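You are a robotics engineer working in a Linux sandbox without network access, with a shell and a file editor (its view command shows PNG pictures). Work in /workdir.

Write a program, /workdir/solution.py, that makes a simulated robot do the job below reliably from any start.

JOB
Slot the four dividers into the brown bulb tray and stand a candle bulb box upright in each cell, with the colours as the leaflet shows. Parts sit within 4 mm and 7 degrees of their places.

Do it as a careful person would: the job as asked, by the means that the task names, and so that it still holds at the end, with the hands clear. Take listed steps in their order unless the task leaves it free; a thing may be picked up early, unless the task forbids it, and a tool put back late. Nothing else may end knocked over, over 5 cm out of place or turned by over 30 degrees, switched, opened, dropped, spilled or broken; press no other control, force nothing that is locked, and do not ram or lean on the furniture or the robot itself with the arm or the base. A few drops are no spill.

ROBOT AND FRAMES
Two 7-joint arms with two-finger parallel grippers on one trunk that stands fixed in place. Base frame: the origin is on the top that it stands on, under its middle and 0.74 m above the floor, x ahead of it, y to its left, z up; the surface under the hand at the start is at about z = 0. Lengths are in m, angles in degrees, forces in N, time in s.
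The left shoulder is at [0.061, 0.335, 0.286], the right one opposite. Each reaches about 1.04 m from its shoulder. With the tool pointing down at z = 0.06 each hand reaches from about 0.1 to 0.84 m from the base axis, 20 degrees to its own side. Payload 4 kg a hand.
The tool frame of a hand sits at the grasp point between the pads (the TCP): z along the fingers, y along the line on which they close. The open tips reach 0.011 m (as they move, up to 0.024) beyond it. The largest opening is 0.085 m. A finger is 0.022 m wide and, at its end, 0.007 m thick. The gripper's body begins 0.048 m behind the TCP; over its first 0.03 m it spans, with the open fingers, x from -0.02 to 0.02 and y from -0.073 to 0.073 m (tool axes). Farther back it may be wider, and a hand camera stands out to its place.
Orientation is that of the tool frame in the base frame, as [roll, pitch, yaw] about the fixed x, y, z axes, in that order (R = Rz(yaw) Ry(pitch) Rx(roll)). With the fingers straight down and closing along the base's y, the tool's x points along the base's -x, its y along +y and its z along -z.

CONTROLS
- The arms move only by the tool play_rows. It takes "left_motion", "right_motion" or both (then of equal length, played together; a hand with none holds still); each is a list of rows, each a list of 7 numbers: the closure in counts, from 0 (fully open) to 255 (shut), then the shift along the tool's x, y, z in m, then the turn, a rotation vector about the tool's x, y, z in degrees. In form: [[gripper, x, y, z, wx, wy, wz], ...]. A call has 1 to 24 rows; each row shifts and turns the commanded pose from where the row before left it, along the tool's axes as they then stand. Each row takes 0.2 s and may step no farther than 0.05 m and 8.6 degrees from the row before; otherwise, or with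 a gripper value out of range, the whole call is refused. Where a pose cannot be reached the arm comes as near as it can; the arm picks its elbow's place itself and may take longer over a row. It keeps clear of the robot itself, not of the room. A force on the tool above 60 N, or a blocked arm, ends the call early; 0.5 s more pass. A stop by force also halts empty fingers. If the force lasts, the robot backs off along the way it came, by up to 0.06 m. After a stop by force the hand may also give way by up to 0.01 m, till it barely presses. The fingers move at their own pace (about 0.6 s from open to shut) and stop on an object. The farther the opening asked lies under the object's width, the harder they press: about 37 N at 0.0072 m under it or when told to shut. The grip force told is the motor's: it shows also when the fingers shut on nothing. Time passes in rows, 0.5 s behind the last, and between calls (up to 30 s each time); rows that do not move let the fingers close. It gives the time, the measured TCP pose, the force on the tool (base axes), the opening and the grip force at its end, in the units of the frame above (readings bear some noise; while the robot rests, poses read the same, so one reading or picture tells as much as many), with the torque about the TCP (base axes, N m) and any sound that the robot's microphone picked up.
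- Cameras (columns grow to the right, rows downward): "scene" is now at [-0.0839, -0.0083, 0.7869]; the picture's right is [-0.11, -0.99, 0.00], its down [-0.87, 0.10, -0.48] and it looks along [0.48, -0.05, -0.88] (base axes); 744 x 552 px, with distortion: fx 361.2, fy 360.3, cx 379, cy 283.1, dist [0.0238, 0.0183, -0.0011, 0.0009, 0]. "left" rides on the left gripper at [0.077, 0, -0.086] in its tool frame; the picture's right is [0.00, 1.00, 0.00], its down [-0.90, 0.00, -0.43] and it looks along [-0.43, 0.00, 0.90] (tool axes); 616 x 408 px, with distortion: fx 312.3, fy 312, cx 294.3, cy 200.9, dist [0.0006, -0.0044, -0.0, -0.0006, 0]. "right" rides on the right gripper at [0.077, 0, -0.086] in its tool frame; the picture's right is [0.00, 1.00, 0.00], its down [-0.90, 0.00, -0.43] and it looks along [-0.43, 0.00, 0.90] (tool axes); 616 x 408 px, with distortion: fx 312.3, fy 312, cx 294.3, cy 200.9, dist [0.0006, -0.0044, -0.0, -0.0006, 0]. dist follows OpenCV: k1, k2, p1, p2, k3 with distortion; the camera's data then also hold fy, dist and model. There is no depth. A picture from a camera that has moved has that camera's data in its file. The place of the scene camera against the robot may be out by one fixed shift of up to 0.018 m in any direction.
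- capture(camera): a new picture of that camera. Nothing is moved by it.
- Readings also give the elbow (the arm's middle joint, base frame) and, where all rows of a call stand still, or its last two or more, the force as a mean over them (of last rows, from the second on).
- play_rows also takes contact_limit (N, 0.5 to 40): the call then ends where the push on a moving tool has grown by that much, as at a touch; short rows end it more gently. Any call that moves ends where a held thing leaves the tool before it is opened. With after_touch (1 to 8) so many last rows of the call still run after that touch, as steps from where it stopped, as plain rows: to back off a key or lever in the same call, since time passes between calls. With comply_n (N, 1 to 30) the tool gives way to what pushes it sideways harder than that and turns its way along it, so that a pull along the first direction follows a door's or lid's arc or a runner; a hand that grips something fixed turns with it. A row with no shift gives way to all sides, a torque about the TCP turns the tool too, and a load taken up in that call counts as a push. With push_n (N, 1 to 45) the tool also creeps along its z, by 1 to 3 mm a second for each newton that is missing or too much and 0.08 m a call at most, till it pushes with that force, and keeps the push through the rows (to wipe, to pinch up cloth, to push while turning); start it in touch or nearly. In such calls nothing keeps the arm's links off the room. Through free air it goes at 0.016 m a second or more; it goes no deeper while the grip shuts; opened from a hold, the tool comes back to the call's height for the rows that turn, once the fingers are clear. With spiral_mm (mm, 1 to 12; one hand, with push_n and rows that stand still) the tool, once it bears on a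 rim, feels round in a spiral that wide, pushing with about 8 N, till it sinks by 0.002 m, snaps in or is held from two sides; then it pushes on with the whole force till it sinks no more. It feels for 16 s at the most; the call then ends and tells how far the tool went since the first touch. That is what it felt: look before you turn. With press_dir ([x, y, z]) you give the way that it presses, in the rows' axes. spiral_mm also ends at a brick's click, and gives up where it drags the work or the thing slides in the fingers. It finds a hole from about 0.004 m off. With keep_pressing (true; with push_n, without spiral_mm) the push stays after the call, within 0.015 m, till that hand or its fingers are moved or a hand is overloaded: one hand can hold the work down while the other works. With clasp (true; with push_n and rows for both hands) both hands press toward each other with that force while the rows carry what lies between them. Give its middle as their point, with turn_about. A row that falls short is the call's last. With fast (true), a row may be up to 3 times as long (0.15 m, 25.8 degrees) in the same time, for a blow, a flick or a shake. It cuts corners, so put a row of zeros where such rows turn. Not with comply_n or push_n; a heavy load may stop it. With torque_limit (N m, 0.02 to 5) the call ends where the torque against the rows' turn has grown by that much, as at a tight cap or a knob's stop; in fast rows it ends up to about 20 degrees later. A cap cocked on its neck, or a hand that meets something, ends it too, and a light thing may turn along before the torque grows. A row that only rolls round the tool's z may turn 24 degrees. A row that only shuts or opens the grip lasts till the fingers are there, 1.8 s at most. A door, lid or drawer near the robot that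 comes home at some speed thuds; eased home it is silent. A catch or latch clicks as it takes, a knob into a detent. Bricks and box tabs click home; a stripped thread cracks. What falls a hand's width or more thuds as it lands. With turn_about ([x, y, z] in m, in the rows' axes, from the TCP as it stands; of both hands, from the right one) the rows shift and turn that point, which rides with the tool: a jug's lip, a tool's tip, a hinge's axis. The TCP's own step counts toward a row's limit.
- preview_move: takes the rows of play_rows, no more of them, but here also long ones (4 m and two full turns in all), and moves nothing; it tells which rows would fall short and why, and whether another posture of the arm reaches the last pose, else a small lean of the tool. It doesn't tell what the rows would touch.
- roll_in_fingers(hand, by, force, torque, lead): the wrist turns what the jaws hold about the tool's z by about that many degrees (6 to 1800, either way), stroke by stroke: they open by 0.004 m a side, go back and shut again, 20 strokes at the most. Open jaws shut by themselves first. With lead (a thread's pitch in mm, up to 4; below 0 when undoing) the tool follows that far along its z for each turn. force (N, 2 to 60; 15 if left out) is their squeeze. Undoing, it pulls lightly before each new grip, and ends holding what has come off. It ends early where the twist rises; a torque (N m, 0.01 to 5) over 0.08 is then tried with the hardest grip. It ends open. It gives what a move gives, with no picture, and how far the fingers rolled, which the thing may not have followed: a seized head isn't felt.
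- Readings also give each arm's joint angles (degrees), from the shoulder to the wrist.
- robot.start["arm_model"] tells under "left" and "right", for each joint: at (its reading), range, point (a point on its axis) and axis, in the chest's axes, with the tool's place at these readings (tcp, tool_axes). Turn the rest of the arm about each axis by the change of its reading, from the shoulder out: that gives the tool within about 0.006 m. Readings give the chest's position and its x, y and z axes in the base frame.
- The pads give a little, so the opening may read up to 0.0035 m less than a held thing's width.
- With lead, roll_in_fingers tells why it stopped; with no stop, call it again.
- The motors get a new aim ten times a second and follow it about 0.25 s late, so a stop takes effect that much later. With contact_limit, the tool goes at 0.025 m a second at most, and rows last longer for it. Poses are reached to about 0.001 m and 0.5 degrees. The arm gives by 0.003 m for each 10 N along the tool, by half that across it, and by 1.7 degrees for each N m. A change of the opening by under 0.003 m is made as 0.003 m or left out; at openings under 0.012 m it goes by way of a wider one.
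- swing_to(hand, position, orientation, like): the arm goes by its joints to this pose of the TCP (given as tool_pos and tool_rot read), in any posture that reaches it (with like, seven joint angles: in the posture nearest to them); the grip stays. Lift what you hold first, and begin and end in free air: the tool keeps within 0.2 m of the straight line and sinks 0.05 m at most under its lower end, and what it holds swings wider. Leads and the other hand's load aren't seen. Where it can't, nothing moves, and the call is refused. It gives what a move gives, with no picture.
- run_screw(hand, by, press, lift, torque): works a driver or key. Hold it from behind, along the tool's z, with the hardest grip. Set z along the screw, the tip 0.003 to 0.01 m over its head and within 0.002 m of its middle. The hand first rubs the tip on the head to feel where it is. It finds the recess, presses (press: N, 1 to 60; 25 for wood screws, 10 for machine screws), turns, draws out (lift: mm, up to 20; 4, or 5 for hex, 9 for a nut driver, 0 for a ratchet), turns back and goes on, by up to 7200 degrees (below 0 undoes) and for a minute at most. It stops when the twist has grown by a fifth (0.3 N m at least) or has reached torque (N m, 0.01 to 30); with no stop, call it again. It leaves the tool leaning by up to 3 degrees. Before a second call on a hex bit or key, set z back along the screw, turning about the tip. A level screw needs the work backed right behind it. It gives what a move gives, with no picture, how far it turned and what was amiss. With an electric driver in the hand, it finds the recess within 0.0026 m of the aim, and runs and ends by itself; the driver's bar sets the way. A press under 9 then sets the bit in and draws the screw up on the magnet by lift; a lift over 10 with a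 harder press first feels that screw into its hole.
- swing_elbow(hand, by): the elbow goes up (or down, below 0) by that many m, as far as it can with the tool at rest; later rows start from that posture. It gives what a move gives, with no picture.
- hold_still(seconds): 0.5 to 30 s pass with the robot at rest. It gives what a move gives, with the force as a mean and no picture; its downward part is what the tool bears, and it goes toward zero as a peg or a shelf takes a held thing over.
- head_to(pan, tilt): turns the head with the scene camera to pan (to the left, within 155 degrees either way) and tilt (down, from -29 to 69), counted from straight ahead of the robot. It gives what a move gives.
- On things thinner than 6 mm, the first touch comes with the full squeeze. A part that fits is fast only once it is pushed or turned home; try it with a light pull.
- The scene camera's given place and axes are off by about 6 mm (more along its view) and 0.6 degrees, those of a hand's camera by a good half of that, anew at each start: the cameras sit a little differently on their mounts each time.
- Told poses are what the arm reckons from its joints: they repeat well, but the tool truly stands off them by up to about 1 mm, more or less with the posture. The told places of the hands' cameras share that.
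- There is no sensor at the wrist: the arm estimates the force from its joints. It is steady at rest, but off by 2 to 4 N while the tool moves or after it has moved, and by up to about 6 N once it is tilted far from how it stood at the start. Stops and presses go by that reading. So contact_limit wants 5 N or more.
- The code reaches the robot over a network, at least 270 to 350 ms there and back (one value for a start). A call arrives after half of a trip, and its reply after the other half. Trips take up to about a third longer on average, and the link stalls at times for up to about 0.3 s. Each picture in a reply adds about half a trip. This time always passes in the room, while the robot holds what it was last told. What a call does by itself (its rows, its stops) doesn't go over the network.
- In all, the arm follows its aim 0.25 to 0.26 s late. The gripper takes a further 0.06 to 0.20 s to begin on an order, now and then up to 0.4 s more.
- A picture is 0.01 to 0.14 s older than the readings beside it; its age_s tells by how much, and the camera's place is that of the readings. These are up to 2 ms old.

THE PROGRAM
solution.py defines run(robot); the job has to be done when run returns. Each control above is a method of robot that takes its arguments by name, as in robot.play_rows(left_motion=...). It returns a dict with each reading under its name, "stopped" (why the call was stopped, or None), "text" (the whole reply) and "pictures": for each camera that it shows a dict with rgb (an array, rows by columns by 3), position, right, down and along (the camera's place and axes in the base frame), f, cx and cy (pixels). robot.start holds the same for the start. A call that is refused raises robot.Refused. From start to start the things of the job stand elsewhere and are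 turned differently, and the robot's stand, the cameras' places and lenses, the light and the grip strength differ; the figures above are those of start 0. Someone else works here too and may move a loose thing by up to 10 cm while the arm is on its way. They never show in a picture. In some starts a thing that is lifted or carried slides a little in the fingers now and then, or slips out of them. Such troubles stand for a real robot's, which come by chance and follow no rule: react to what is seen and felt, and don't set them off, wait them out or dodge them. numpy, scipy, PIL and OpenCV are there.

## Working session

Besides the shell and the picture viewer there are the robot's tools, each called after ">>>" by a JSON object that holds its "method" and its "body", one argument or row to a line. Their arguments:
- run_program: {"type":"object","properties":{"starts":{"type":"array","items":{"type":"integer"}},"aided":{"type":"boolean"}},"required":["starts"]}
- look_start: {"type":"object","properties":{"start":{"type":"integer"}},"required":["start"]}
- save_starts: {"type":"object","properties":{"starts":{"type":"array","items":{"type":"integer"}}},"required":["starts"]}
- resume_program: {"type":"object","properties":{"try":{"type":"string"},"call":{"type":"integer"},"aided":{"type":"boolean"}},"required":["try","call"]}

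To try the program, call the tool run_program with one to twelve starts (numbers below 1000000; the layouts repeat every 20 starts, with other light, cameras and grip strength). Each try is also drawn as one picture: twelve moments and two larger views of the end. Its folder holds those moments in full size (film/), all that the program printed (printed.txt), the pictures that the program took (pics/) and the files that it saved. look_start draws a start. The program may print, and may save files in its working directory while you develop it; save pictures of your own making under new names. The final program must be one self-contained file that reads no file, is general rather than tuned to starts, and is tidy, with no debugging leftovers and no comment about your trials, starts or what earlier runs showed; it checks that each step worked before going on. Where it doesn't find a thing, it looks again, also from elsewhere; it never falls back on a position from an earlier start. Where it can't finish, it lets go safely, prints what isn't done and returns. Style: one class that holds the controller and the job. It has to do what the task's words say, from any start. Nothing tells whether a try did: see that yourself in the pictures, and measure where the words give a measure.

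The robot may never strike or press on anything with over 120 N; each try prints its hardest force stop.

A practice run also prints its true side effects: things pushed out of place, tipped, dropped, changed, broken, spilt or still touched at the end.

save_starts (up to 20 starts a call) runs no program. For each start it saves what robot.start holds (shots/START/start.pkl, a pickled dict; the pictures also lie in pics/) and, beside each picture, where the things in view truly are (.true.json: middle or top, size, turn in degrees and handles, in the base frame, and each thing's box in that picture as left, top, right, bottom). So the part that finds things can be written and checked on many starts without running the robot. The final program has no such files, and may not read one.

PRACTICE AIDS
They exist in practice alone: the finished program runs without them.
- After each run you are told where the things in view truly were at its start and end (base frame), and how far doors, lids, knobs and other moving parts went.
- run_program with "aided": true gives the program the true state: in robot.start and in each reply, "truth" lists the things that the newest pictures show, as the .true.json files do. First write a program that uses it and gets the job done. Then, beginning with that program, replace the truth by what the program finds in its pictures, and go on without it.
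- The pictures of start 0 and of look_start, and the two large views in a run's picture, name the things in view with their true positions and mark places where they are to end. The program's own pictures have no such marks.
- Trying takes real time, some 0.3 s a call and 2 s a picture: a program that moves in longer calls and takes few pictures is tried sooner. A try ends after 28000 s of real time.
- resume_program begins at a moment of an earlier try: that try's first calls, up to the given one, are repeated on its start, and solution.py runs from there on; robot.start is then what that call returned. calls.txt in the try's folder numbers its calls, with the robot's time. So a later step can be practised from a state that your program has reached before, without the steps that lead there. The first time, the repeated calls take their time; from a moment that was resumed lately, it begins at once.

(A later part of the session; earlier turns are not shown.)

```bash
cd /workdir; sed -n 620,1100p solution.py
```

```text
            error = np.c_[goals[:, :3, 3] - tools[:, :3, 3], Rotation.from_matrix(turn).as_rotvec()]
            jacobian = np.concatenate([np.cross(axes, tools[:, None, :3, 3] - points), axes], 2)
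            normal = jacobian.swapaxes(1, 2) @ jacobian + 1e-5 * np.eye(6)
            change = (jacobian @ np.linalg.solve(normal, error[..., None]))[..., 0]
            joints = joints + np.clip(change, -0.3, 0.3)
        return joints, np.abs(error).max(1) < 0.002

    def postures(self, hand, goal):
        """Elbow-up postures for a tool pose, and how far the elbow is swung aside in each."""
        arm = self.arms[hand]
        swivel = np.radians([0, 10, -10, 20, -20, 35, -35, 50, -50])
        span = goal[:3, 3] - WRIST_TO_TCP * goal[:3, 2] - arm.shoulder
        reach = np.linalg.norm(span)
        if not 0.2 < reach < UPPER_ARM + FOREARM - 0.01:
            return np.zeros((0, 7)), np.zeros(0)
        along = (reach ** 2 + UPPER_ARM ** 2 - FOREARM ** 2) / (2 * reach)
        aside = spin(unit(span), swivel) @ unit(UP - span * span[2] / reach ** 2)
        elbow = along * unit(span) + np.sqrt(UPPER_ARM ** 2 - along ** 2) * aside
        upper, hinge = unit(elbow), unit(np.cross(elbow, span))
        shoulder = np.stack([np.cross(hinge, upper), hinge, upper], 2)
        bend = np.arccos(np.sum(upper * unit(span - elbow), 1))
        wrist = (shoulder @ spin((0, 1, 0), bend)).swapaxes(1, 2) @ goal[:3, :3]
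        first, last = roll_pitch_roll(shoulder), roll_pitch_roll(wrist)
        twisted = np.abs(first[:, 2]) > np.pi / 2
        first[twisted] = first[twisted] * [1, -1, 1] + [np.pi, 0, np.pi]
        angles = np.c_[first, bend, last + [0, 0, np.pi]]
        joints, reached = self.track(hand, wrapped(angles * arm.signs), goal, steps=6)
        return wrapped(joints[reached]), swivel[reached]

    def joint_room(self, hand, joints):
        """The least angle that is left to any joint's limit."""
        low, high = self.arms[hand].limits.T
        room = np.minimum(joints - low, high - joints)
        return (room - np.radians([5, 5, 5, 2, 5, 3, 10])).min(-1)

    # ------------------------------------------------------------------ clearance

    def hand_spheres(self, opening, load=None):
        """Spheres (x, y, z, radius) in the tool frame that cover the hand and what it holds."""
        tip, pad = tip_reach(opening), opening / 2
        side = [(x, pad + 0.007, tip - z, 0.008) for x in (-0.005, 0.005) for z in (0.007, 0.019, 0.031)]
        side += [(0, pad + 0.014, tip - 0.052, 0.018), (0, 0.04 + pad / 2.3, -0.048, 0.02),
                 (0, 0.05, -0.072, 0.02), (0.058, 0.022, -0.15, 0.03)]
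        spheres = side + [(x, -y, z, r) for x, y, z, r in side]
        spheres += [(0, 0, -0.072, 0.028), (-0.04, 0, -0.1, 0.027), (0.082, 0, -0.096, 0.022),
                    (0.05, 0, -0.11, 0.015)]
        spheres += [(0, 0, -z, 0.042) for z in np.arange(0.12, 0.27, 0.035)]
        if load is not None:
            radius = max(load.size.min() / 2, 0.008) * 1.2
            grid = [np.linspace(-1, 1, int(s / 0.03) + 1) * (s / 2 - 0.008) * (s > 0.04) for s in load.size]
            spheres += [(*p, radius) for p in apply(load.in_hand, list(itertools.product(*grid)))]
        return np.array(spheres)

    def body_spheres(self, hand, joints, opening, load=None):
        """Centres and radii of the spheres of the hand, forearm and upper arm, in that order."""
        tools, points, _ = self.forward(hand, joints)
        spheres = self.hand_spheres(opening, load)
        centres = [spheres[:, :3] @ tools[:, :3, :3].swapaxes(1, 2) + tools[:, None, :3, 3]]
        radii = [spheres[:, 3]]
        for near, far, count, radius in ((5, 3, 8, 0.058), (3, 1, 10, 0.062)):
            share = np.linspace(0, 1, count)[:, None]
            centres.append(points[:, None, near] * (1 - share) + points[:, None, far] * share)
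            radii.append(np.full(count, radius))
        return np.concatenate(centres, 1), np.concatenate(radii), len(spheres)

    def obstacles(self, ignore=()):
        """Blocks (pose, size) that stand for the room, the mast and the things on the bench."""
        blocks = [(pose((0.3, 0, -0.5)), (3, 4, 1)),
                  (pose((0, self.wall - 0.5, 0)), (4, 1.04, 4)),
                  (pose((0, 0, 0.05)), (0.15, 0.065, 0.1)), (pose((0, 0, 0.03)), (0.1, 0.1, 0.06)),
                  (pose((-0.04, 0, 0.42), (0, -0.13, 0)), (0.08, 0.06, 0.7)),
                  (pose((-0.09, 0, 0.8)), (0.2, 0.2, 0.15))]
        if self.leaflet is not None:
            blocks.append((self.leaflet @ SHEET_POSE @ pose((0.035, 0, 0.15)), (0.08, SHEET[0] + 0.008, 0.31)))
            blocks.append((self.leaflet @ pose((0.16, 0, 0.13)), (0.08, SHEET[0] + 0.02, 0.28)))
        if self.tray is not None and "tray" not in ignore:
            blocks.append((self.tray @ pose((0, 0, TRAY[2] / 2)), TRAY))
            blocks.append((self.tray @ pose((0, 0, 0.012)), (*BOARD[:2], 0.024)))
        if self.rack is not None and "rack" not in ignore:
            blocks.append((self.rack @ pose((0, 0, RACK[2] / 2)), RACK))
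        return blocks + blocks_of([*self.boxes, *self.dividers, *self.seated.values()], ignore)

    def clearance(self, hand, joints, opening, load=None, ignore=()):
        """The least gap between the arm and anything else, for each row of joint angles."""
        centres, radii, in_hand = self.body_spheres(hand, joints, opening, load)
        gaps = np.full(len(joints), np.inf)
        for frame, size in self.obstacles(ignore):
            beyond = np.abs(apply(inverse(frame), centres)) - np.asarray(size) / 2
            distance = np.linalg.norm(np.maximum(beyond, 0), axis=2) + np.minimum(beyond.max(2), 0)
            gaps = np.minimum(gaps, (distance - radii).min(1))
        for arm in self.arms.values():
            offset = centres[:, :in_hand] - arm.shoulder
            offset[..., 2] = np.maximum(offset[..., 2], 0)
            girth = np.where(centres[:, :in_hand, 2] > 0.17, 0.075, 0.052)
            gaps = np.minimum(gaps, (np.linalg.norm(offset, axis=2) - girth - radii[:in_hand]).min(1))
        own_upper_arm = centres[:, :in_hand, None] - centres[:, None, -10:]
        gaps = np.minimum(gaps, (np.linalg.norm(own_upper_arm, axis=3).min(2) - 0.06 - radii[:in_hand]).min(1))
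        other = self.other(hand)
        others, sizes, _ = self.body_spheres(other, self.joints(other)[None], self.opening[other])
        between = np.linalg.norm(centres[:, :, None] - others[0], axis=3) - radii[:, None] - sizes
        return np.minimum(gaps, between.min((1, 2)) - (0 if self.load[other] else 0.02))

    def plan(self, hand, path, opening, load=None, ignore=(), least_gap=0.0):
        """The best posture at the first of these tool poses from which the arm can follow them all.

        Gives its joints, the least gap on the way and a cost, or None.
        """
        joints, swivel = self.postures(hand, path[-1])
        good = np.ones(len(joints), bool)
        gaps, room = np.full(len(joints), np.inf), np.full(len(joints), np.inf)
        for goal in self.waypoints(path[::-1], 0.025):
            if not good.any():
                return None
            joints, reached = self.track(hand, joints, goal)
            room = np.minimum(room, self.joint_room(hand, joints))
            gaps = np.minimum(gaps, self.clearance(hand, joints, opening, load, ignore))
            good &= reached & (room > 0) & (gaps > least_gap)
        if not good.any():
            return None
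        travel = np.abs(joints - self.joints(hand)).max(1)
        cost = (0.6 * np.abs(swivel) + 0.08 * travel + 100 * np.maximum(0.012 - gaps, 0)
                + 15 * np.maximum(0.04 - gaps, 0) + 3 * np.maximum(0.1 - room, 0))
        best = np.argmin(np.where(good, cost, np.inf))
        return Record(hand=hand, joints=joints[best], path=path, gap=gaps[best], cost=cost[best])

    @staticmethod
    def waypoints(path, step, turn_step=0.14):
        """Poses along straight lines through the path, no farther apart than the steps."""
        points = [path[0]]
        for a, b in zip(path, path[1:]):
            shift, turn = b[:3, 3] - a[:3, 3], turn_of(inverse(a) @ b)
            count = int(max(np.linalg.norm(shift) / step, np.linalg.norm(turn) / turn_step)) + 1
            points += [shifted(a @ pose(turn=turn * i / count), shift * i / count)
                       for i in range(1, count + 1)]
        return points

    def route(self, hand, goal):
        """Postures through which the arm can swing to a goal posture, well above the boxes, or None."""
        ends = np.array([self.joints(hand), goal])
        opening, load = self.opening[hand], self.load[hand]

        def margins(way):
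            centres, radii, _ = self.body_spheres(hand, way, opening, load)
            return np.c_[self.clearance(hand, way, opening, load), (centres[..., 2] - radii).min(1)]

        needed = np.minimum((0.02, BOX[2] + 0.015), margins(ends).min(0) - 0.003)
        tools = self.forward(hand, ends)[0]
        inward = (self.arms[hand].shoulder + [0.25, 0, 0] - tools[:, :3, 3]) * [1, 1, 0]
        stops = [np.radians([round_base, shoulder, 0, elbow, 0, 180 - shoulder - elbow, roll])
                 for round_base in range(-160, 161, 40) for shoulder, elbow in ((-20, 105), (-10, 130))
                 for roll in (-90, 90)]
        for rise, ways in itertools.product((0.06, 0.15), (UP + inward, -tools[:, :3, 2])):
            raised = [shifted(tool, rise * way) for tool, way in zip(tools, ways)]
            stops += list(self.track(hand, ends, raised, 8)[0])
        stops = np.array(stops)
        stops = np.vstack([ends, stops[(self.joint_room(hand, stops) > 0) & (margins(stops) >= needed).all(1)]])
        travel = np.abs(stops[:, None] - stops).max(2)
        lengths, cleared = travel + 0.3, set()
        for _ in range(120):
            before, way = csgraph.dijkstra(lengths, indices=0, return_predecessors=True)[1], [1]
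            if before[1] < 0:
                break
            while way[0] != 0:
                way.insert(0, before[way[0]])
            for a, b in sorted(set(zip(way, way[1:])) - cleared, key=min):
                if (margins(np.linspace(stops[a], stops[b], int(travel[a, b] / 0.06) + 2)) < needed).any():
                    lengths[a, b] = lengths[b, a] = 0
                    break
                cleared.add((a, b))
            else:
                return stops[way[1:]]
        return None

    def best_plan(self, plans):
        """The cheapest of the plans to whose start the arm can swing, or None."""
        for plan in sorted(filter(None, plans), key=lambda plan: plan.cost)[:6]:
            plan.route = self.route(plan.hand, plan.joints)
            if plan.route is not None:
                return plan
        return None

    def way_is_clear(self, hand, path, ignore):
        """Whether the arm can follow the tool poses from the posture that it is in."""
        joints = self.joints(hand)[None]
        for goal in self.waypoints([self.aim[hand], *path], 0.025):
            joints, reached = self.track(hand, joints, goal)
            if not reached[0] or self.clearance(hand, joints, self.opening[hand], None, ignore)[0] < -0.002:
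                return False
        return True

    # ------------------------------------------------------------------ moving

    @staticmethod
    def other(hand):
        return HANDS[1 - HANDS.index(hand)]

    def tool(self, hand):
        turn = Rotation.from_euler("xyz", self.readings[f"{hand}_tool_rot"], degrees=True)
        return pose(self.readings[f"{hand}_tool_pos"], turn.as_matrix())

    def joints(self, hand):
        return np.radians(self.readings[f"{hand}_joint angles"])

    def command(self, control, **arguments):
        try:
            return getattr(self.robot, control)(**arguments)
        except self.robot.Refused as refusal:
            raise Trouble(f"{control} was refused: {refusal}") from None

    def take_reply(self, hand, reply, aim):
        """Notes a move's readings; gives the reason for which it stopped early, or None."""
        self.readings = reply
        load = self.load[hand]
        if load and ("left the tool" in (reply["stopped"] or "") or reply[f"{hand}_grasp_force"] < 2
                     or reply[f"{hand}_grip_width"] < CARD / 3):
            self.load[hand], self.aim[hand] = None, self.tool(hand)
            raise Trouble(f"the {load.kind} part slipped out of the fingers")
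        astray = np.linalg.norm(self.tool(hand)[:3, 3] - aim[:3, 3]) > 0.004
        self.aim[hand] = self.tool(hand) if reply["stopped"] or astray else aim
        return reply["stopped"] or ("fell short" if astray else None)

    def move(self, hand, *path, step=0.025, **options):
        """Moves the tool along straight lines; gives the reason for an early stop, or None."""
        points = self.waypoints([self.aim[hand], *path], step)
        for first in range(0, len(points) - 1, 24):
            part = points[first:first + 25]
            changes = [inverse(a) @ b for a, b in zip(part, part[1:])]
            rows = [[self.closure[hand], *c[:3, 3].tolist(), *np.degrees(turn_of(c)).tolist()]
                    for c in changes]
            reply = self.command("play_rows", **{f"{hand}_motion": rows}, **options)
            stop = self.take_reply(hand, reply, part[-1])
            if stop:
                return stop
        return None

    def grip(self, hand, opening):
        """Drives the fingers to an opening; gives the opening that they reach."""
        closure = int(round(255 * (1 - opening / FULL_OPENING)))
        if closure != self.closure[hand]:
            self.closure[hand] = closure
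            reply = self.command("play_rows", **{f"{hand}_motion": [[closure, 0, 0, 0, 0, 0, 0]] * 2})
            self.take_reply(hand, reply, self.aim[hand])
        self.opening[hand] = self.readings[f"{hand}_grip_width"]
        return self.opening[hand]

    def move_fully(self, hand, *path, **options):
        stop = self.move(hand, *path, **options)
        if stop:
            raise Trouble(f"the {hand} hand did not get there ({stop})")

    def swing_joints(self, hand, joints):
        """Swings an arm to a posture; if that is refused, the tool goes the same way in rows."""
        way = self.forward(hand, np.linspace(self.joints(hand), joints, 9)[1:])[0]
        angles = Rotation.from_matrix(way[-1, :3, :3]).as_euler("xyz", degrees=True)
        try:
            reply = self.command("swing_to", hand=hand, position=way[-1, :3, 3].tolist(),
                                 orientation=angles.tolist(), like=np.degrees(joints).tolist())
        except Trouble:
            return self.move_fully(hand, *way)
        stop = self.take_reply(hand, reply, way[-1])
        if stop:
            raise Trouble(f"the {hand} arm stopped ({stop})")

    def swing(self, plan):
        """Swings an arm to the start of a plan, in pieces short enough to keep to the checked way."""
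        for stop in plan.route:
            start = self.joints(plan.hand)
            pieces = int((np.abs(stop - start) / np.radians([50, 40, 50, 50, 60, 50, 150])).max()) + 1
            for joints in np.linspace(start, stop, pieces + 1)[1:]:
                self.swing_joints(plan.hand, joints)

    def park(self, hand):
        """Takes the hand up and to its own side, out of the other's way."""
        shoulder = self.arms[hand].shoulder
        place = np.array([shoulder[0] + 0.27, shoulder[1] * (1.15 if hand == "left" else 1.0), 0.38])
        if np.linalg.norm(self.tool(hand)[:3, 3] - place) > 0.02:
            plan = self.best_plan(self.plan(hand, [tool_down(place, facing)], self.opening[hand], self.load[hand])
                                  for facing in np.radians([-90, -40, 40, 90, 180]))
            if plan is None:
                raise Trouble(f"the {hand} arm has no clear way to its waiting place")
            self.swing(plan)

    # ------------------------------------------------------------------ looking

    def look(self, camera):
        """Takes a picture; gives it balanced, with its camera's pose and colour maps."""
        picture = self.command("capture", camera=camera)["pictures"][camera]
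        image, lens = undistorted(picture)
        cast, brightness = bench_grey(image)
        self.casts[camera].append(cast)
        image /= np.float32(np.median(self.casts[camera], 0) * brightness)
        if camera == "scene":
            axes = np.array([picture["right"], picture["down"], picture["along"]]).T
            carrier = pose(picture["position"], Rotation.from_matrix(axes).as_matrix())
        else:
            carrier = self.tool(camera)
        view = Record(camera=camera, image=image, lens=lens, carrier=carrier,
                      pose=carrier @ self.mounts[camera], colours=colour_maps(image))
        view.nearness = self.robot_nearness(view)
        view.nearness[undistorted(dict(picture, rgb=picture["rgb"] | 255))[0][..., 0] < 250] = 1e3
        return view

    def look_at(self, hand, target, distance, facings=ALL_ROUND, leans=(0, 20, 35)):
        """Swings the hand to where its camera has a free view of a point, and looks.

        The leans, in degrees, are tried in their order.
        """
        self.park(self.other(hand))
        gaze = CAMERA_MOUNT[:3, 3] + distance * unit(np.array([-0.23, 0, 1]))
        columns = [standing((0.1, 0.1, 0.35), 0, *arm.shoulder[:2]) for arm in self.arms.values()]
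        screens = columns + [block for block in self.obstacles() if block[0][2, 3] > BOX[2]]
        for lean in np.radians(leans):
            goals = [tool_down(target, facing, lean) @ pose(-gaze) for facing in facings]
            plan = self.best_plan(self.plan(hand, [goal], self.opening[hand], least_gap=0.02) for goal in goals
                                  if goal[2, 3] > BOX[2] + 0.04 and unblocked(goal @ CAMERA_MOUNT, target, screens))
            if plan:
                self.swing(plan)
                return self.look(hand)
        raise Trouble(f"the {hand} hand gets no view of {np.round(target, 2)}")

    def overview(self, pan=-10, tilt=66):
        """A picture from the head with both arms out of the way."""
        for hand in HANDS:
            self.park(hand)
        self.readings = self.command("head_to", pan=pan, tilt=tilt)
        return self.look("scene")

    def robot_nearness(self, view):
        """For each pixel that an arm covers, one over its depth; zero elsewhere."""
        nearness = np.zeros(view.image.shape[:2], np.float32)
        spheres = []
        for hand in HANDS:
            centres, radii, in_hand = self.body_spheres(hand, self.joints(hand)[None], self.opening[hand])
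            column = self.arms[hand].shoulder * np.linspace([1, 1, 0.1], [1, 1, 1], 7)
            spheres += list(zip(centres[0], radii))[in_hand if hand == view.camera else 0:]
            spheres += [(centre, 0.05) for centre in column]
        spheres = [(apply(inverse(view.pose), centre)[2], centre, radius) for centre, radius in spheres]
        for depth, centre, radius in sorted(spheres, key=lambda sphere: -sphere[0]):
            if depth > 1.5 * radius:
                cv2.circle(nearness, np.int32(project(view, centre)), int(view.lens[0, 0] * radius / depth),
                           1 / depth, -1)
        if view.camera in HANDS:
            fingers = self.finger_blocks(view.camera, -1) + self.finger_blocks(view.camera, 1)
            nearness[silhouette(view, placed(view.carrier, fingers)) > 0] = 1 / 0.125
        return nearness

    def finger_blocks(self, hand, side):
        """Blocks in the tool frame that cover a finger as its camera sees it."""
        pad, tip = self.opening[hand] / 2, tip_reach(self.opening[hand])
        return [(pose((0, side * (pad + 0.005), tip - 0.022)), (0.024, 0.01, 0.042)),
                (pose((0, side * (pad + 0.012), tip - 0.046)), (0.022, 0.02, 0.03)),
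                (pose((0, side * (pad + 0.028), tip - 0.058)), (0.03, 0.045, 0.014))]

    def calibrate(self, camera, sightings, slack):
        """Corrects a camera's mount so that all its sightings agree.

        A sighting is a thing's pose and a fit of that thing; together the things may shift
        by about `slack`, and each picture may be slightly off by itself. Gives that shift.
        """
        nominal, play = (CAMERA_MOUNT, (0.0035, 0.005)) if camera in HANDS else (np.eye(4), (0.012, 0.01))
        parts = [(frame, part) for frame, found in sightings for part in found.parts]
        spread = np.r_[slack, slack, 5 * slack, np.repeat(play + (0.0006, 0.002) * len(parts), 3)]
        centre = sightings[0][0]

        def corrected(amounts):
            x, y, yaw, *errors = amounts * spread
            mount, *wobbles = (pose(*error) for error in np.reshape(errors, (-1, 2, 3)))
            return centre @ upright(x, y, 0, yaw) @ inverse(centre), nominal @ mount, wobbles

        def misfit(amounts):
            shift, mount, wobbles = corrected(amounts)
            errors = [amounts]
            for (frame, part), wobble in zip(parts, wobbles):
                view = Record(pose=part.view.carrier @ wobble @ mount, lens=part.view.lens)
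                offsets = project(view, apply(shift @ frame, part.points)) - part.pixels
                misses = np.sum(offsets * part.normals, 1) * np.sqrt(part.weights)
                errors.append(misses / (1 + misses ** 2) ** 0.25)
            return np.concatenate(errors)

        shift, self.mounts[camera], _ = corrected(optimize.least_squares(misfit, 0 * spread, ftol=1e-4).x)
        for _, part in parts:
            part.view.pose = part.view.carrier @ self.mounts[camera]
        return shift

    # ------------------------------------------------------------------ finding the things

    def screens(self, *but):
        """Blocks for the known things that can hide something from a camera."""
        blocks = placed(self.leaflet, LEAFLET_SHAPE.blocks)
        if "tray" not in but:
            blocks += placed(self.tray, [standing(TRAY)])
        return blocks + blocks_of([*self.boxes, *self.dividers, *self.seated.values()], but)

    def find_fixtures(self):
        """Finds the leaflet and the tray from the head; gives the view and their fits in it."""
        for pan, tilt in ((-10, 66), (10, 58), (-25, 58), (0, 69)):
            view = self.overview(pan, tilt)
            leaflet = find_leaflet(view)
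            if leaflet is None:
                continue
            for score, frame in find_brown(view, TRAY_SHAPE, placed(leaflet, LEAFLET_SHAPE.blocks))[:1]:
                board = fit([view], BOARD_SHAPE, upright(*frame[:3, 3], wrapped(heading(frame), np.pi)),
                            (0.005, 0.005, 0, 0, 0, 0.06))
                if score > 0.6 and board.support > 0.3:
                    self.leaflet, self.tray = leaflet, board.pose
                    self.wall = self.tray[1, 3] - WALL_BESIDE_TRAY
                    return view, board, fit([view], LEAFLET_SHAPE, leaflet, (0.003, 0.003, 0.003, 0, 0, 0.02))
        raise Trouble("the tray and its leaflet are not in sight")

    def calibrate_hand(self, hand):
        """Looks at the tray from all sides to learn where it and the hand's camera really are."""
        views = []
        for distance, facing, leans in ((0.32, 0, (0, 15)), (0.21, 0, (0, 15)), (0.21, -90, (0, 15, -10)),
                                        (0.21, 180, (0, -12)), (0.21, 90, (0, 15, -10)), (0.24, 90, (28, -20)),
                                        (0.24, -90, (28, -20))):
            with contextlib.suppress(Trouble):
                views.append(self.look_at(hand, apply(self.tray, 0.04 * UP), distance,
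                                          np.radians([facing - 15, facing, facing + 15]), leans))
        for scale in (1.0, 0.25):
            freedom, fits = scale * np.array([0.004, 0.004, 0.005, 0.01, 0.01, 0.012]), []
            for view in views:
                matched = match_silhouette(view, view.colours["brown"], TRAY_SHAPE.blocks, [self.tray], 0.04)[1]
                fits.append(best_fit([view], MOUNTED_TRAY_SHAPE, (self.tray, matched), freedom, self.screens("tray")))
            sightings = [(self.tray, found) for found in fits if found.support > 0.5]
            if len(sightings) < 3:
                raise Trouble(f"the {hand} camera does not see the tray well enough")
            shift = self.calibrate(hand, sightings, 0.02)
            self.tray, self.leaflet = shift @ self.tray, shift @ self.leaflet
        return views

    def read_leaflet(self, overview):
        """Reads the colour of each cell from the leaflet's picture of the tray from above."""
        spots = PANEL[:, None] + apply(SHEET_POSE, CORNERS[:4] * 0.014) - SHEET_POSE[:3, 3]

        def votes(view):
            sheet = fit([view], LEAFLET_SHAPE, self.leaflet, (0.005, 0.005, 0, 0, 0, 0.02))
            points = apply(sheet.pose, spots)
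            seen = in_sight(view, points, blocks_of(self.boxes)) & (sheet.support > 0.4)
            shares = [sample(view.colours[colour], project(view, points)) * seen for colour in COLOURS]
            return np.mean(shares, 2).T

        tally = votes(overview)
        for side in (0, 0.5, -0.5):
            with contextlib.suppress(Trouble):
                facings = heading(self.leaflet) + side + np.array([-0.15, 0, 0.15])
                tally += votes(self.look_at("right", apply(self.leaflet, PANEL.mean(0)), 0.27, facings, (20, 8)))
            second, first = np.sort(tally, 1)[:, -2:].T
            if (first - second > 0.8).all():
                break
        if (first - second < 0.4).any():
            raise Trouble("the colours on the leaflet cannot be made out")
        self.pattern = {cell: COLOURS[best] for cell, best in zip(CELLS, tally.argmax(1))}

    def open_bench(self, points, margin=0.0):
        """Which points are where a loose thing can stand, at least the margin away from the fixtures."""
        free = points[..., 1] > self.wall + BOX[0] / 2 + margin
        for frame, size in ((self.tray, BOARD), (self.leaflet @ pose((0.2, 0, 0)), (0.4, SHEET[0]))):
            free &= (np.abs(apply(inverse(frame), points)[..., :2]) - np.divide(size[:2], 2)).max(-1) > margin
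        for foot in (np.zeros(3), *(arm.shoulder for arm in self.arms.values())):
            free &= np.linalg.norm((points - foot)[..., :2], axis=-1) > 0.055 + margin
        return free & (points[..., 1] < BENCH[..., 1].max())

    def note_boxes(self, view):
        """Brings the list of loose boxes, and the map of what no picture has shown, up to date."""
        for box in list(self.boxes):
            seen, filled = colour_cover(view, box.kind, box.pose, self.screens(box))
            box.age += 1
            if seen > 0.6 and filled < 0.25:
                self.forget(box)
        fixed = self.screens(*self.boxes)
        for found in find_boxes(view, fixed, blocks_of(self.seated.values())):
            same = [box for box in self.boxes if apart(box.pose, found.pose) < 0.036]
            if not same and self.open_bench(found.pose[:3, 3]):
                self.boxes.append(found)
            elif same:
                moved = apart(same[0].pose, found.pose) > 0.008 and found.doubt < 1.5
                if moved or found.doubt < min(same[0].doubt * 1.1 ** same[0].age, max(same[0].doubt, 3)):
                    vars(same[0]).update(vars(found))
        shown = in_sight(view, BENCH[:, :, None] + CORNERS * BOX + [0, 0, 0.06], self.screens()).all(2)
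        near = np.linalg.norm(BENCH - view.pose[:3, 3], axis=2) < 0.55
        self.unseen[shown] *= np.where(near, 0.1, 0.3)[shown]
```

```bash
cd /workdir; sed -n 1100,1450p solution.py
```

```text
        self.unseen[shown] *= np.where(near, 0.1, 0.3)[shown]

    def forget(self, thing):
        self.boxes = [box for box in self.boxes if box is not thing]
        self.dividers = [divider for divider in self.dividers if divider is not thing]

    def missing_boxes(self):
        """The colours of the boxes that the empty cells need and that no picture has shown clearly."""
        wanted = Counter(colour for cell, colour in self.pattern.items() if cell not in self.seated)
        return wanted - Counter(box.kind for box in self.boxes if box.doubt < 6)

    def search_bench(self):
        """Looks at the least known parts of the bench, one after another, until no box is missing."""
        for _ in range(14):
            if not self.missing_boxes():
                return
            from_tray = np.linalg.norm(BENCH - apply(self.tray, (-0.05, -0.15, 0)), axis=2)
            interest = self.unseen * self.open_bench(BENCH) * np.exp(-(from_tray / 0.4) ** 2)
            best = np.unravel_index(np.argmax(interest * ndimage.gaussian_filter(interest, 2.5)), interest.shape)
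            self.unseen[np.linalg.norm(BENCH - BENCH[best], axis=2) < 0.035] *= 0.5
            with contextlib.suppress(Trouble):
                self.note_boxes(self.look_at("right", BENCH[best] + 0.05 * UP, 0.33))

    def find_rack(self, hand):
        """Finds the rack from the head, checks it from close by, and finds the dividers in it."""
        self.rack, self.dividers = None, []
        for pan in (-10, 15):
            view = self.overview(pan)
            hidden = self.screens() + placed(self.tray, [standing(BOARD + 0.02)])
            candidates = [(score - 0.7 * apart(frame, self.tray), frame)
                          for score, frame in find_brown(view, RACK_SHAPE, hidden) if score > 0.35]
            for _, frame in sorted(candidates, key=lambda candidate: -candidate[0])[:3]:
                facings = heading(frame) + np.array([0, np.pi])
                view = self.look_at(hand, apply(frame, 0.03 * UP), 0.27, facings, (0, 15, -12))
                turned = [frame @ upright(0, 0, 0, yaw) for yaw in np.linspace(-0.2, 0.2, 7)]
                evidence = np.maximum(view.colours["brown"], 0.5 * view.colours["card"])
                start = match_silhouette(view, evidence, RACK_SHAPE.blocks, turned, 0.04)[1]
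                found = fit([view], RACK_SHAPE, start, (0.004, 0.004, 0, 0, 0, 0.05), self.screens())
                if found.support > 0.38:
                    self.rack = found.pose
                    return self.find_dividers(hand, view)
        raise Trouble("the divider rack is not in sight")

    def find_dividers(self, hand, from_above):
        """Finds what stands in each slot of the rack, from above and from the side."""
        facings = heading(self.rack) + np.radians([90, -90, 65, -65, 115, -115])
        views = [from_above, self.look_at(hand, apply(self.rack, 0.04 * UP), 0.25, facings, (20, 10, 0))]
        for view in views:
            self.find_fallen(hand, view)
        self.rack = fit(views, RACK_SHAPE, self.rack, (0.002, 0.002, 0, 0, 0, 0.02), self.screens()).pose
        hidden, kinds = self.screens() + placed(self.rack, RACK_SHAPE.blocks), self.missing_dividers()

        def plausibility(found):
            """The rack's edges can pass for a divider's ends, so a centred fit gets a head start."""
            return found.support + 0.06 * (abs(apply(inverse(self.rack), found.pose[:3, 3])[0]) < 0.003)

        for slot in RACK_SLOTS:
            best = (1.0, None)
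            for kind in kinds:
                shape = DIVIDER_SHAPES[kind]
                starts = [self.rack_pose(slot, along, tilt) for along in np.linspace(-0.032, 0.032, 5)
                          for tilt in (0, -0.1, 0.1)]
                starts += [shifted(self.rack_pose(slot + beside), (RACK[2] - RACK_FLOOR) * UP)
                           for beside in (-0.004, 0.004)]
                found = best_fit(views, shape, starts, (0.004, 0.0012, 0, 0.015, 0, 0.012), hidden, plausibility)
                top = fit(views, shape.top, found.pose, (0, 0.0005, 0, 0, 0, 0.005), hidden)
                if (top.support - 0.45) * top.count > best[0]:
                    best = ((top.support - 0.45) * top.count, Record(kind=kind, pose=found.pose, size=shape.size))
            self.dividers += filter(None, best[1:])

    def rack_pose(self, slot, along=0.0, tilt=0.0):
        return self.rack @ pose((along, slot, RACK_FLOOR), (tilt, 0, 0)) @ pose(DIVIDER_HEIGHT / 2 * UP)

    def missing_dividers(self):
        """The kinds of the dividers that are neither in the tray nor known to be anywhere else."""
        wanted = Counter(kind for slot, (kind, _) in SLOTS.items() if slot not in self.seated)
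        return wanted - Counter(divider.kind for divider in self.dividers)

    def find_fallen(self, hand, view):
        """Looks closely at the pale patches that a view shows, in case one is a fallen divider."""
        hidden = blocks_of([*self.boxes, *self.dividers]) + placed(self.leaflet, LEAFLET_SHAPE.blocks)
        evidence = view.colours["card"] * (1 - silhouette(view, hidden)) * (view.nearness == 0)
        places = [place for place in likely_places(view, evidence, [0.025], 0.015, 0.45)
                  if self.open_bench(place) or any(apart(pose(place), near) < 0.16 for near in (self.rack, self.tray))]
        for place in places[:2]:
            if not any(map(is_tilted, self.dividers)):
                with contextlib.suppress(Trouble):
                    self.dividers.append(self.inspect_fallen(hand, place))

    def inspect_fallen(self, hand, place):
        """Gives the divider that lies or leans near a place, as seen from two sides."""
        views = [self.look_at(hand, place + 0.025 * UP, 0.25, facings, (0, 15, -12, 30))
                 for facings in (ALL_ROUND[:4], ALL_ROUND[4:])]
        found = fit_fallen(views, "short" if "long divider" in self.seated else "long", place, self.screens())
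        if found.score < 0.33:
            raise Trouble("no fallen divider is to be seen")
        return found

    # ------------------------------------------------------------------ picking up and setting down

    def plan_grasp(self, hand, choices, opening, fits_on=lambda grasp: True):
        """The best way to take a thing, or None. A choice is (extra cost, thing, grasp in its frame)."""
        if not self.load[self.other(hand)]:
            self.park(self.other(hand))
        self.grip(hand, opening)
        best = None
        for extra, group in itertools.groupby(sorted(choices, key=lambda c: c[0]), lambda c: c[0]):
            if best and extra > best.cost:
                break
            plans = [best]
            for _, thing, grasp in group:
                goal = thing.pose @ grasp
                load = Record(in_hand=inverse(grasp), size=thing.size)
                away = -goal[:3, 2] if is_tilted(thing) else UP
                plan = self.plan(hand, [shifted(goal, 0.1 * away), goal], opening, ignore=[thing])
                if thing.kind in COLOURS and (plan is None or plan.gap < 0.01):
                    hover = shifted(goal, 0.04 * UP - 0.09 * goal[:3, 2])
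                    if self.plan(hand, [hover, shifted(goal, 0.03 * UP)], opening, load, [thing]):
                        plan = self.plan(hand, [hover, goal], opening, ignore=[thing]) or plan
                if plan and fits_on(grasp):
                    plan.cost, plan.thing, plan.grasp = plan.cost + extra, thing, grasp
                    plans.append(plan)
            best = self.best_plan(plans)
        return best

    def pick_up(self, plan, locate, close):
        """Takes a thing, looking at it twice on the way down in case it has been moved."""
        hand, thing, views = plan.hand, plan.thing, []
        opening, retreat = self.opening[hand], plan.path[0][:3, 3] - plan.path[1][:3, 3]
        self.swing(plan)
        try:
            for share in (0.45, 0.0):
                if locate:
                    views.append(self.look(hand))
                    locate(thing, views)
                goal = thing.pose @ plan.grasp
                if not self.way_is_clear(hand, [shifted(goal, share * retreat), goal], [thing]):
                    raise Trouble("something is in the hand's way")
                self.move_fully(hand, shifted(goal, share * retreat), step=0.015, contact_limit=8)
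            close(hand, thing)
        except Trouble:
            self.grip(hand, opening)
            self.move(hand, plan.path[0])
            raise
        thing.in_hand = inverse(self.tool(hand)) @ thing.pose
        thing.in_hand[1, 3] = 0
        self.forget(thing)
        self.load[hand] = thing
        self.move_fully(hand, shifted(self.aim[hand], 0.03 * UP), shifted(goal, retreat + 0.025 * UP))

    def plan_drop_off(self, hand, in_hand, targets, opening, ignore, short=0.0):
        """Plans for lowering a held thing to each of the targets, or to some way short of them."""
        plans = []
        for target in targets:
            goal = target @ inverse(in_hand)
            plan = self.plan(hand, [shifted(goal, 0.115 * UP), shifted(goal, short * UP)], opening, ignore=ignore)
            if plan:
                plan.target = target
                plans.append(plan)
        return plans

    def carry_over(self, hand, targets, ignore, short=0.0):
        """Swings the load to above the target that suits the arm best; gives that target."""
        load = self.load[hand]
        self.park(self.other(hand))
        plan = self.best_plan(self.plan_drop_off(hand, load.in_hand, targets, self.opening[hand], ignore, short))
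        if plan is None:
            raise Trouble(f"the {hand} hand has no clear way for what it holds")
        self.swing(plan)
        return plan.target

    def lower(self, hand, target, short=-0.003):
        """Lowers the load until it touches; gives how far above the target it then is."""
        goal = target @ inverse(self.load[hand].in_hand)
        self.move(hand, shifted(goal, short * UP), step=0.01, contact_limit=7)
        return self.tool(hand)[2, 3] - goal[2, 3]

    def let_go(self, hand, target, opening):
        """Opens the fingers and lifts them clear; gives the thing, now standing at the target."""
        thing, self.load[hand] = self.load[hand], None
        thing.pose = target
        self.grip(hand, opening)
        self.move_fully(hand, shifted(self.aim[hand], 0.07 * UP))
        return thing

    def free_targets(self, next_hand, rest, size):
        """Resting poses on the bench with room all round, the handiest for the next hand first."""
        around_tray = np.abs(apply(inverse(self.tray), BENCH)[..., :2] - WORK_AREA[0]) < WORK_AREA[1]
        free = self.open_bench(BENCH) & (self.unseen < 0.35) & around_tray.all(2)
        for frame, block in [*blocks_of(self.boxes), (self.rack, RACK)]:
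            free &= (np.abs(apply(inverse(frame), BENCH))[..., :2] > block[:2] / 2 + 0.01).any(2)
        targets = np.array([shifted(turned, spot) for turned in (upright(0, 0, 0, yaw) @ rest for yaw in ALL_ROUND)
                            for spot in BENCH[free]]).reshape(-1, 4, 4)
        outline = np.vstack([CORNERS * size * [share, 1, 1] for share in (1, 0.6, 0.2)])
        points = outline @ targets[:, :2, :3].swapaxes(1, 2) + targets[:, None, :2, 3]
        room = spatial.KDTree(BENCH[~free, :2]).query(points)[0].min(1)

        def distance(point):
            return np.linalg.norm(targets[:, :2, 3] - point[:2], axis=1)

        score = (np.minimum(room, 0.08) - 0.05 * distance(self.tray[:3, 3])
                 - 0.2 * np.abs(distance(self.arms[next_hand].shoulder) - 0.33))
        return [targets[index] for index in np.argsort(-score) if room[index] > 0.018]

    def set_aside(self, hand):
        """Stands the held box, or lays the pinched divider flat, on a free spot; gives that spot."""
        load = self.load[hand]
        is_box = load.kind in COLOURS
        rest, short = (np.eye(4), 0.0) if is_box else (pose(turn=(np.pi / 2 - slope_of(load) / 2, 0, 0)), 0.025)
        rest[2, 3] = np.abs(rest[2, :3]) @ load.size / 2
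        reachable = (target for target in self.free_targets("right" if is_box else hand, rest, load.size)[:1500]
                     if self.plan_drop_off(hand, load.in_hand, [target], self.opening[hand], [], short))
        target = self.carry_over(hand, list(itertools.islice(reachable, 8)), [], short)
        if is_box:
            self.measure_hold(self.look(hand), load)
        self.move_fully(hand, shifted(target @ inverse(load.in_hand), (short + 0.03) * UP), contact_limit=10)
        if self.lower(hand, target) > short + 0.012:
            self.unseen[np.linalg.norm(BENCH - target[:3, 3], axis=2) < 0.1] = 1
            raise Trouble(f"something is in the way of the {load.kind} part")
        self.let_go(hand, target, min(self.opening[hand] + 0.018, FULL_OPENING))
        self.boxes += [load] * is_box
        return target[:3, 3] * [1, 1, 0]

    def refit_tray(self, views):
        """Corrects the tray's pose, since it has some play on its board; gives the change."""
        held = [(self.tool(hand) @ load.in_hand, load.size + 0.004) for hand, load in self.load.items() if load]
        before = self.tray
        for shape in (MOUNTED_TRAY_SHAPE, TRAY_SHAPE):
            found = fit(views, shape, self.tray, (0.001, 0.001, 0, 0, 0, 0.005), self.screens("tray") + held)
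            if found.support > 0.5 and found.count > 8 and apart(found.pose, before) < 0.003 * len(views):
                self.tray = found.pose
        return self.tray @ inverse(before)

    # ------------------------------------------------------------------ checking what is in the tray

    def tray_views(self, hands):
        """Two slanting views of the tray's top from opposite sides, by whichever hand gets there."""
        middle, views = apply(self.tray, TRAY[2] * UP), []
        for side in (-45, 135):
            for spread, hand in itertools.product((15, 60), hands):
                with contextlib.suppress(Trouble):
                    facings = np.radians(side + spread * np.linspace(-1, 1, 5))
                    views.append(self.look_at(hand, middle, 0.2, facings, (15, 5)))
                    break
        if not views:
            raise Trouble("neither hand gets a view of the tray")
        self.refit_tray(views)
        return views

    def reach_over_tray(self, hands, goals, opening):
        """Swings a hand to above one of the goals; gives the hand and that goal."""
        for hand in hands:
            self.park(self.other(hand))
            self.grip(hand, opening)
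            plan = self.best_plan(self.plan(hand, [shifted(goal, 0.07 * UP), goal], opening,
                                            ignore=["tray", *self.seated.values()]) for goal in goals)
            if plan:
                self.swing(plan)
                return hand, plan.path[1]
        raise Trouble("neither hand gets over the tray")

    def press_home(self, hands, place):
        """Pushes gently with the shut fingers on the top of a box or a divider."""
        home = self.slot_pose(place) if place in SLOTS else self.cell_pose(place)
        top = self.seated[place].size[2] / 2 * UP
        goals = [home @ tool_down(top, facing, lean) @ pose((0.002 - tip_reach(0)) * UP)
                 for facing in ALL_ROUND[::2] for lean in (0, 0.2)]
        hand, goal = self.reach_over_tray(hands, goals, 0)
        self.move(hand, goal, step=0.01, contact_limit=12)
        self.move_fully(hand, shifted(goal, 0.07 * UP))

    def check_seated(self, hands, places, views=None):
        """Looks at parts in the tray, and brings home those that stand proud."""
        never_seen = set(places)
        for tries_left in (2, 1, 0):
            views = views or self.tray_views(hands)
            rises = {place: self.divider_rise(views, place) if place in SLOTS else self.box_rise(views, place)
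                     for place in places}
            never_seen &= {place for place in places if rises[place] is None}
            amiss = [place for place in places if rises[place] is None or rises[place] > SEATED]
            if not amiss:
                return
            for place in amiss if tries_left else ():
                # The fingers get at a divider that is alone in the tray or stands high above the others.
                if place in SLOTS and rises[place] and (len(self.seated) == 1 or rises[place] > 0.035):
                    self.reseat_divider(hands, place)
                else:
                    self.press_home(hands, place)
            views = None
        for place in never_seen:
            del self.seated[place]
        raise Trouble(f"a part in the tray {'is missing' if never_seen else 'is not seated'} ({amiss[0]})")

    # ------------------------------------------------------------------ the dividers

    def slot_pose(self, slot):
        kind, place = SLOTS[slot]
        return self.tray @ upright(0, place * PITCH[1], TRAY_FLOOR + DIVIDER_HEIGHT / 2, np.pi / 2 * (kind == "long"))

    def locate_in_rack(self, divider, views):
        """Checks that the rack has stayed, and corrects a divider's pose by the flutes on its top."""
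        rack = fit(views[-1:], RACK_SHAPE, self.rack, (0.002, 0.002, 0, 0, 0, 0.02), self.screens())
        top = fit(views[-1:], DIVIDER_SHAPES[divider.kind].top, divider.pose, (0, 0.0015, 0, 0, 0, 0.015))
        if rack.support < 0.3 or apart(rack.pose, self.rack) > 0.004 or top.support < 0.4:
            raise Trouble(f"the {divider.kind} divider is no longer where it was")
        divider.pose = upright(*apply(top.pose, (0, 0, 0.01)) - 0.01 * UP, heading(top.pose))

    def grip_divider(self, hand, divider):
        if not CARD / 2 < self.grip(hand, 0) < 2 * CARD:
            raise Trouble(f"the fingers did not close on the {divider.kind} divider")

    @staticmethod
    def divider_grasp(facing, lean):
        """A grasp on the faces over the divider's middle, where it hangs straight even if it slides."""
        height = DIVIDER_HEIGHT / 2 - CARD_GRIP + 0.008 * np.cos(lean) + 0.011 * abs(np.sin(lean))
        return tool_down(height * UP, facing, lean) @ pose((0.008 - tip_reach(CARD)) * UP)

    def insert_divider(self, hand, target, short):
        """Lowers the held divider to some way short of a target; where it is held up, it tries beside."""
        for along, across in ((0, 0), (0, 1.2), (0, -1.2), (2.5, 0), (-2.5, 0), (5, 0), (-5, 0)):
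            tried = target @ pose((along / 1000, across / 1000, 0))
            self.move_fully(hand, shifted(tried @ inverse(self.load[hand].in_hand), 0.075 * UP))
            if self.lower(hand, tried, short) < max(short + 0.003, 0.014):
                return self.let_go(hand, target, 0.014)
            self.move_fully(hand, shifted(self.aim[hand], 0.02 * UP))
        raise Trouble(f"the {self.load[hand].kind} divider does not go in")

    def face_grasps(self, dividers):
        return [(abs(lean) / 10, divider, self.divider_grasp(facing, np.radians(lean)))
                for divider in dividers for facing in (0, np.pi) for lean in (0, 15, -15, 25, -25, 35, -35)]

    def take_divider(self, kind, fits_on):
        """Takes a divider by its faces, a fallen one before any that stands; gives the hand."""
        if not any(divider.kind == kind for divider in self.dividers):
            self.find_rack("left")
        if not any(divider.kind == kind for divider in self.dividers):
            self.find_fallen("left", self.overview())
        dividers = [divider for divider in self.dividers if divider.kind == kind]
        for divider in filter(is_tilted, dividers):
            hand = self.recover(divider)
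            if hand:
                return hand
        choices = self.face_grasps([divider for divider in dividers if not is_tilted(divider)])
        for hand in HANDS:
            plan = self.plan_grasp(hand, choices, 0.02, lambda grasp: fits_on(hand, grasp))
            if plan:
                self.pick_up(plan, self.locate_in_rack, self.grip_divider)
                return hand
        raise Trouble(f"no {kind} divider can be taken")

    def slot_divider(self, slot):
```

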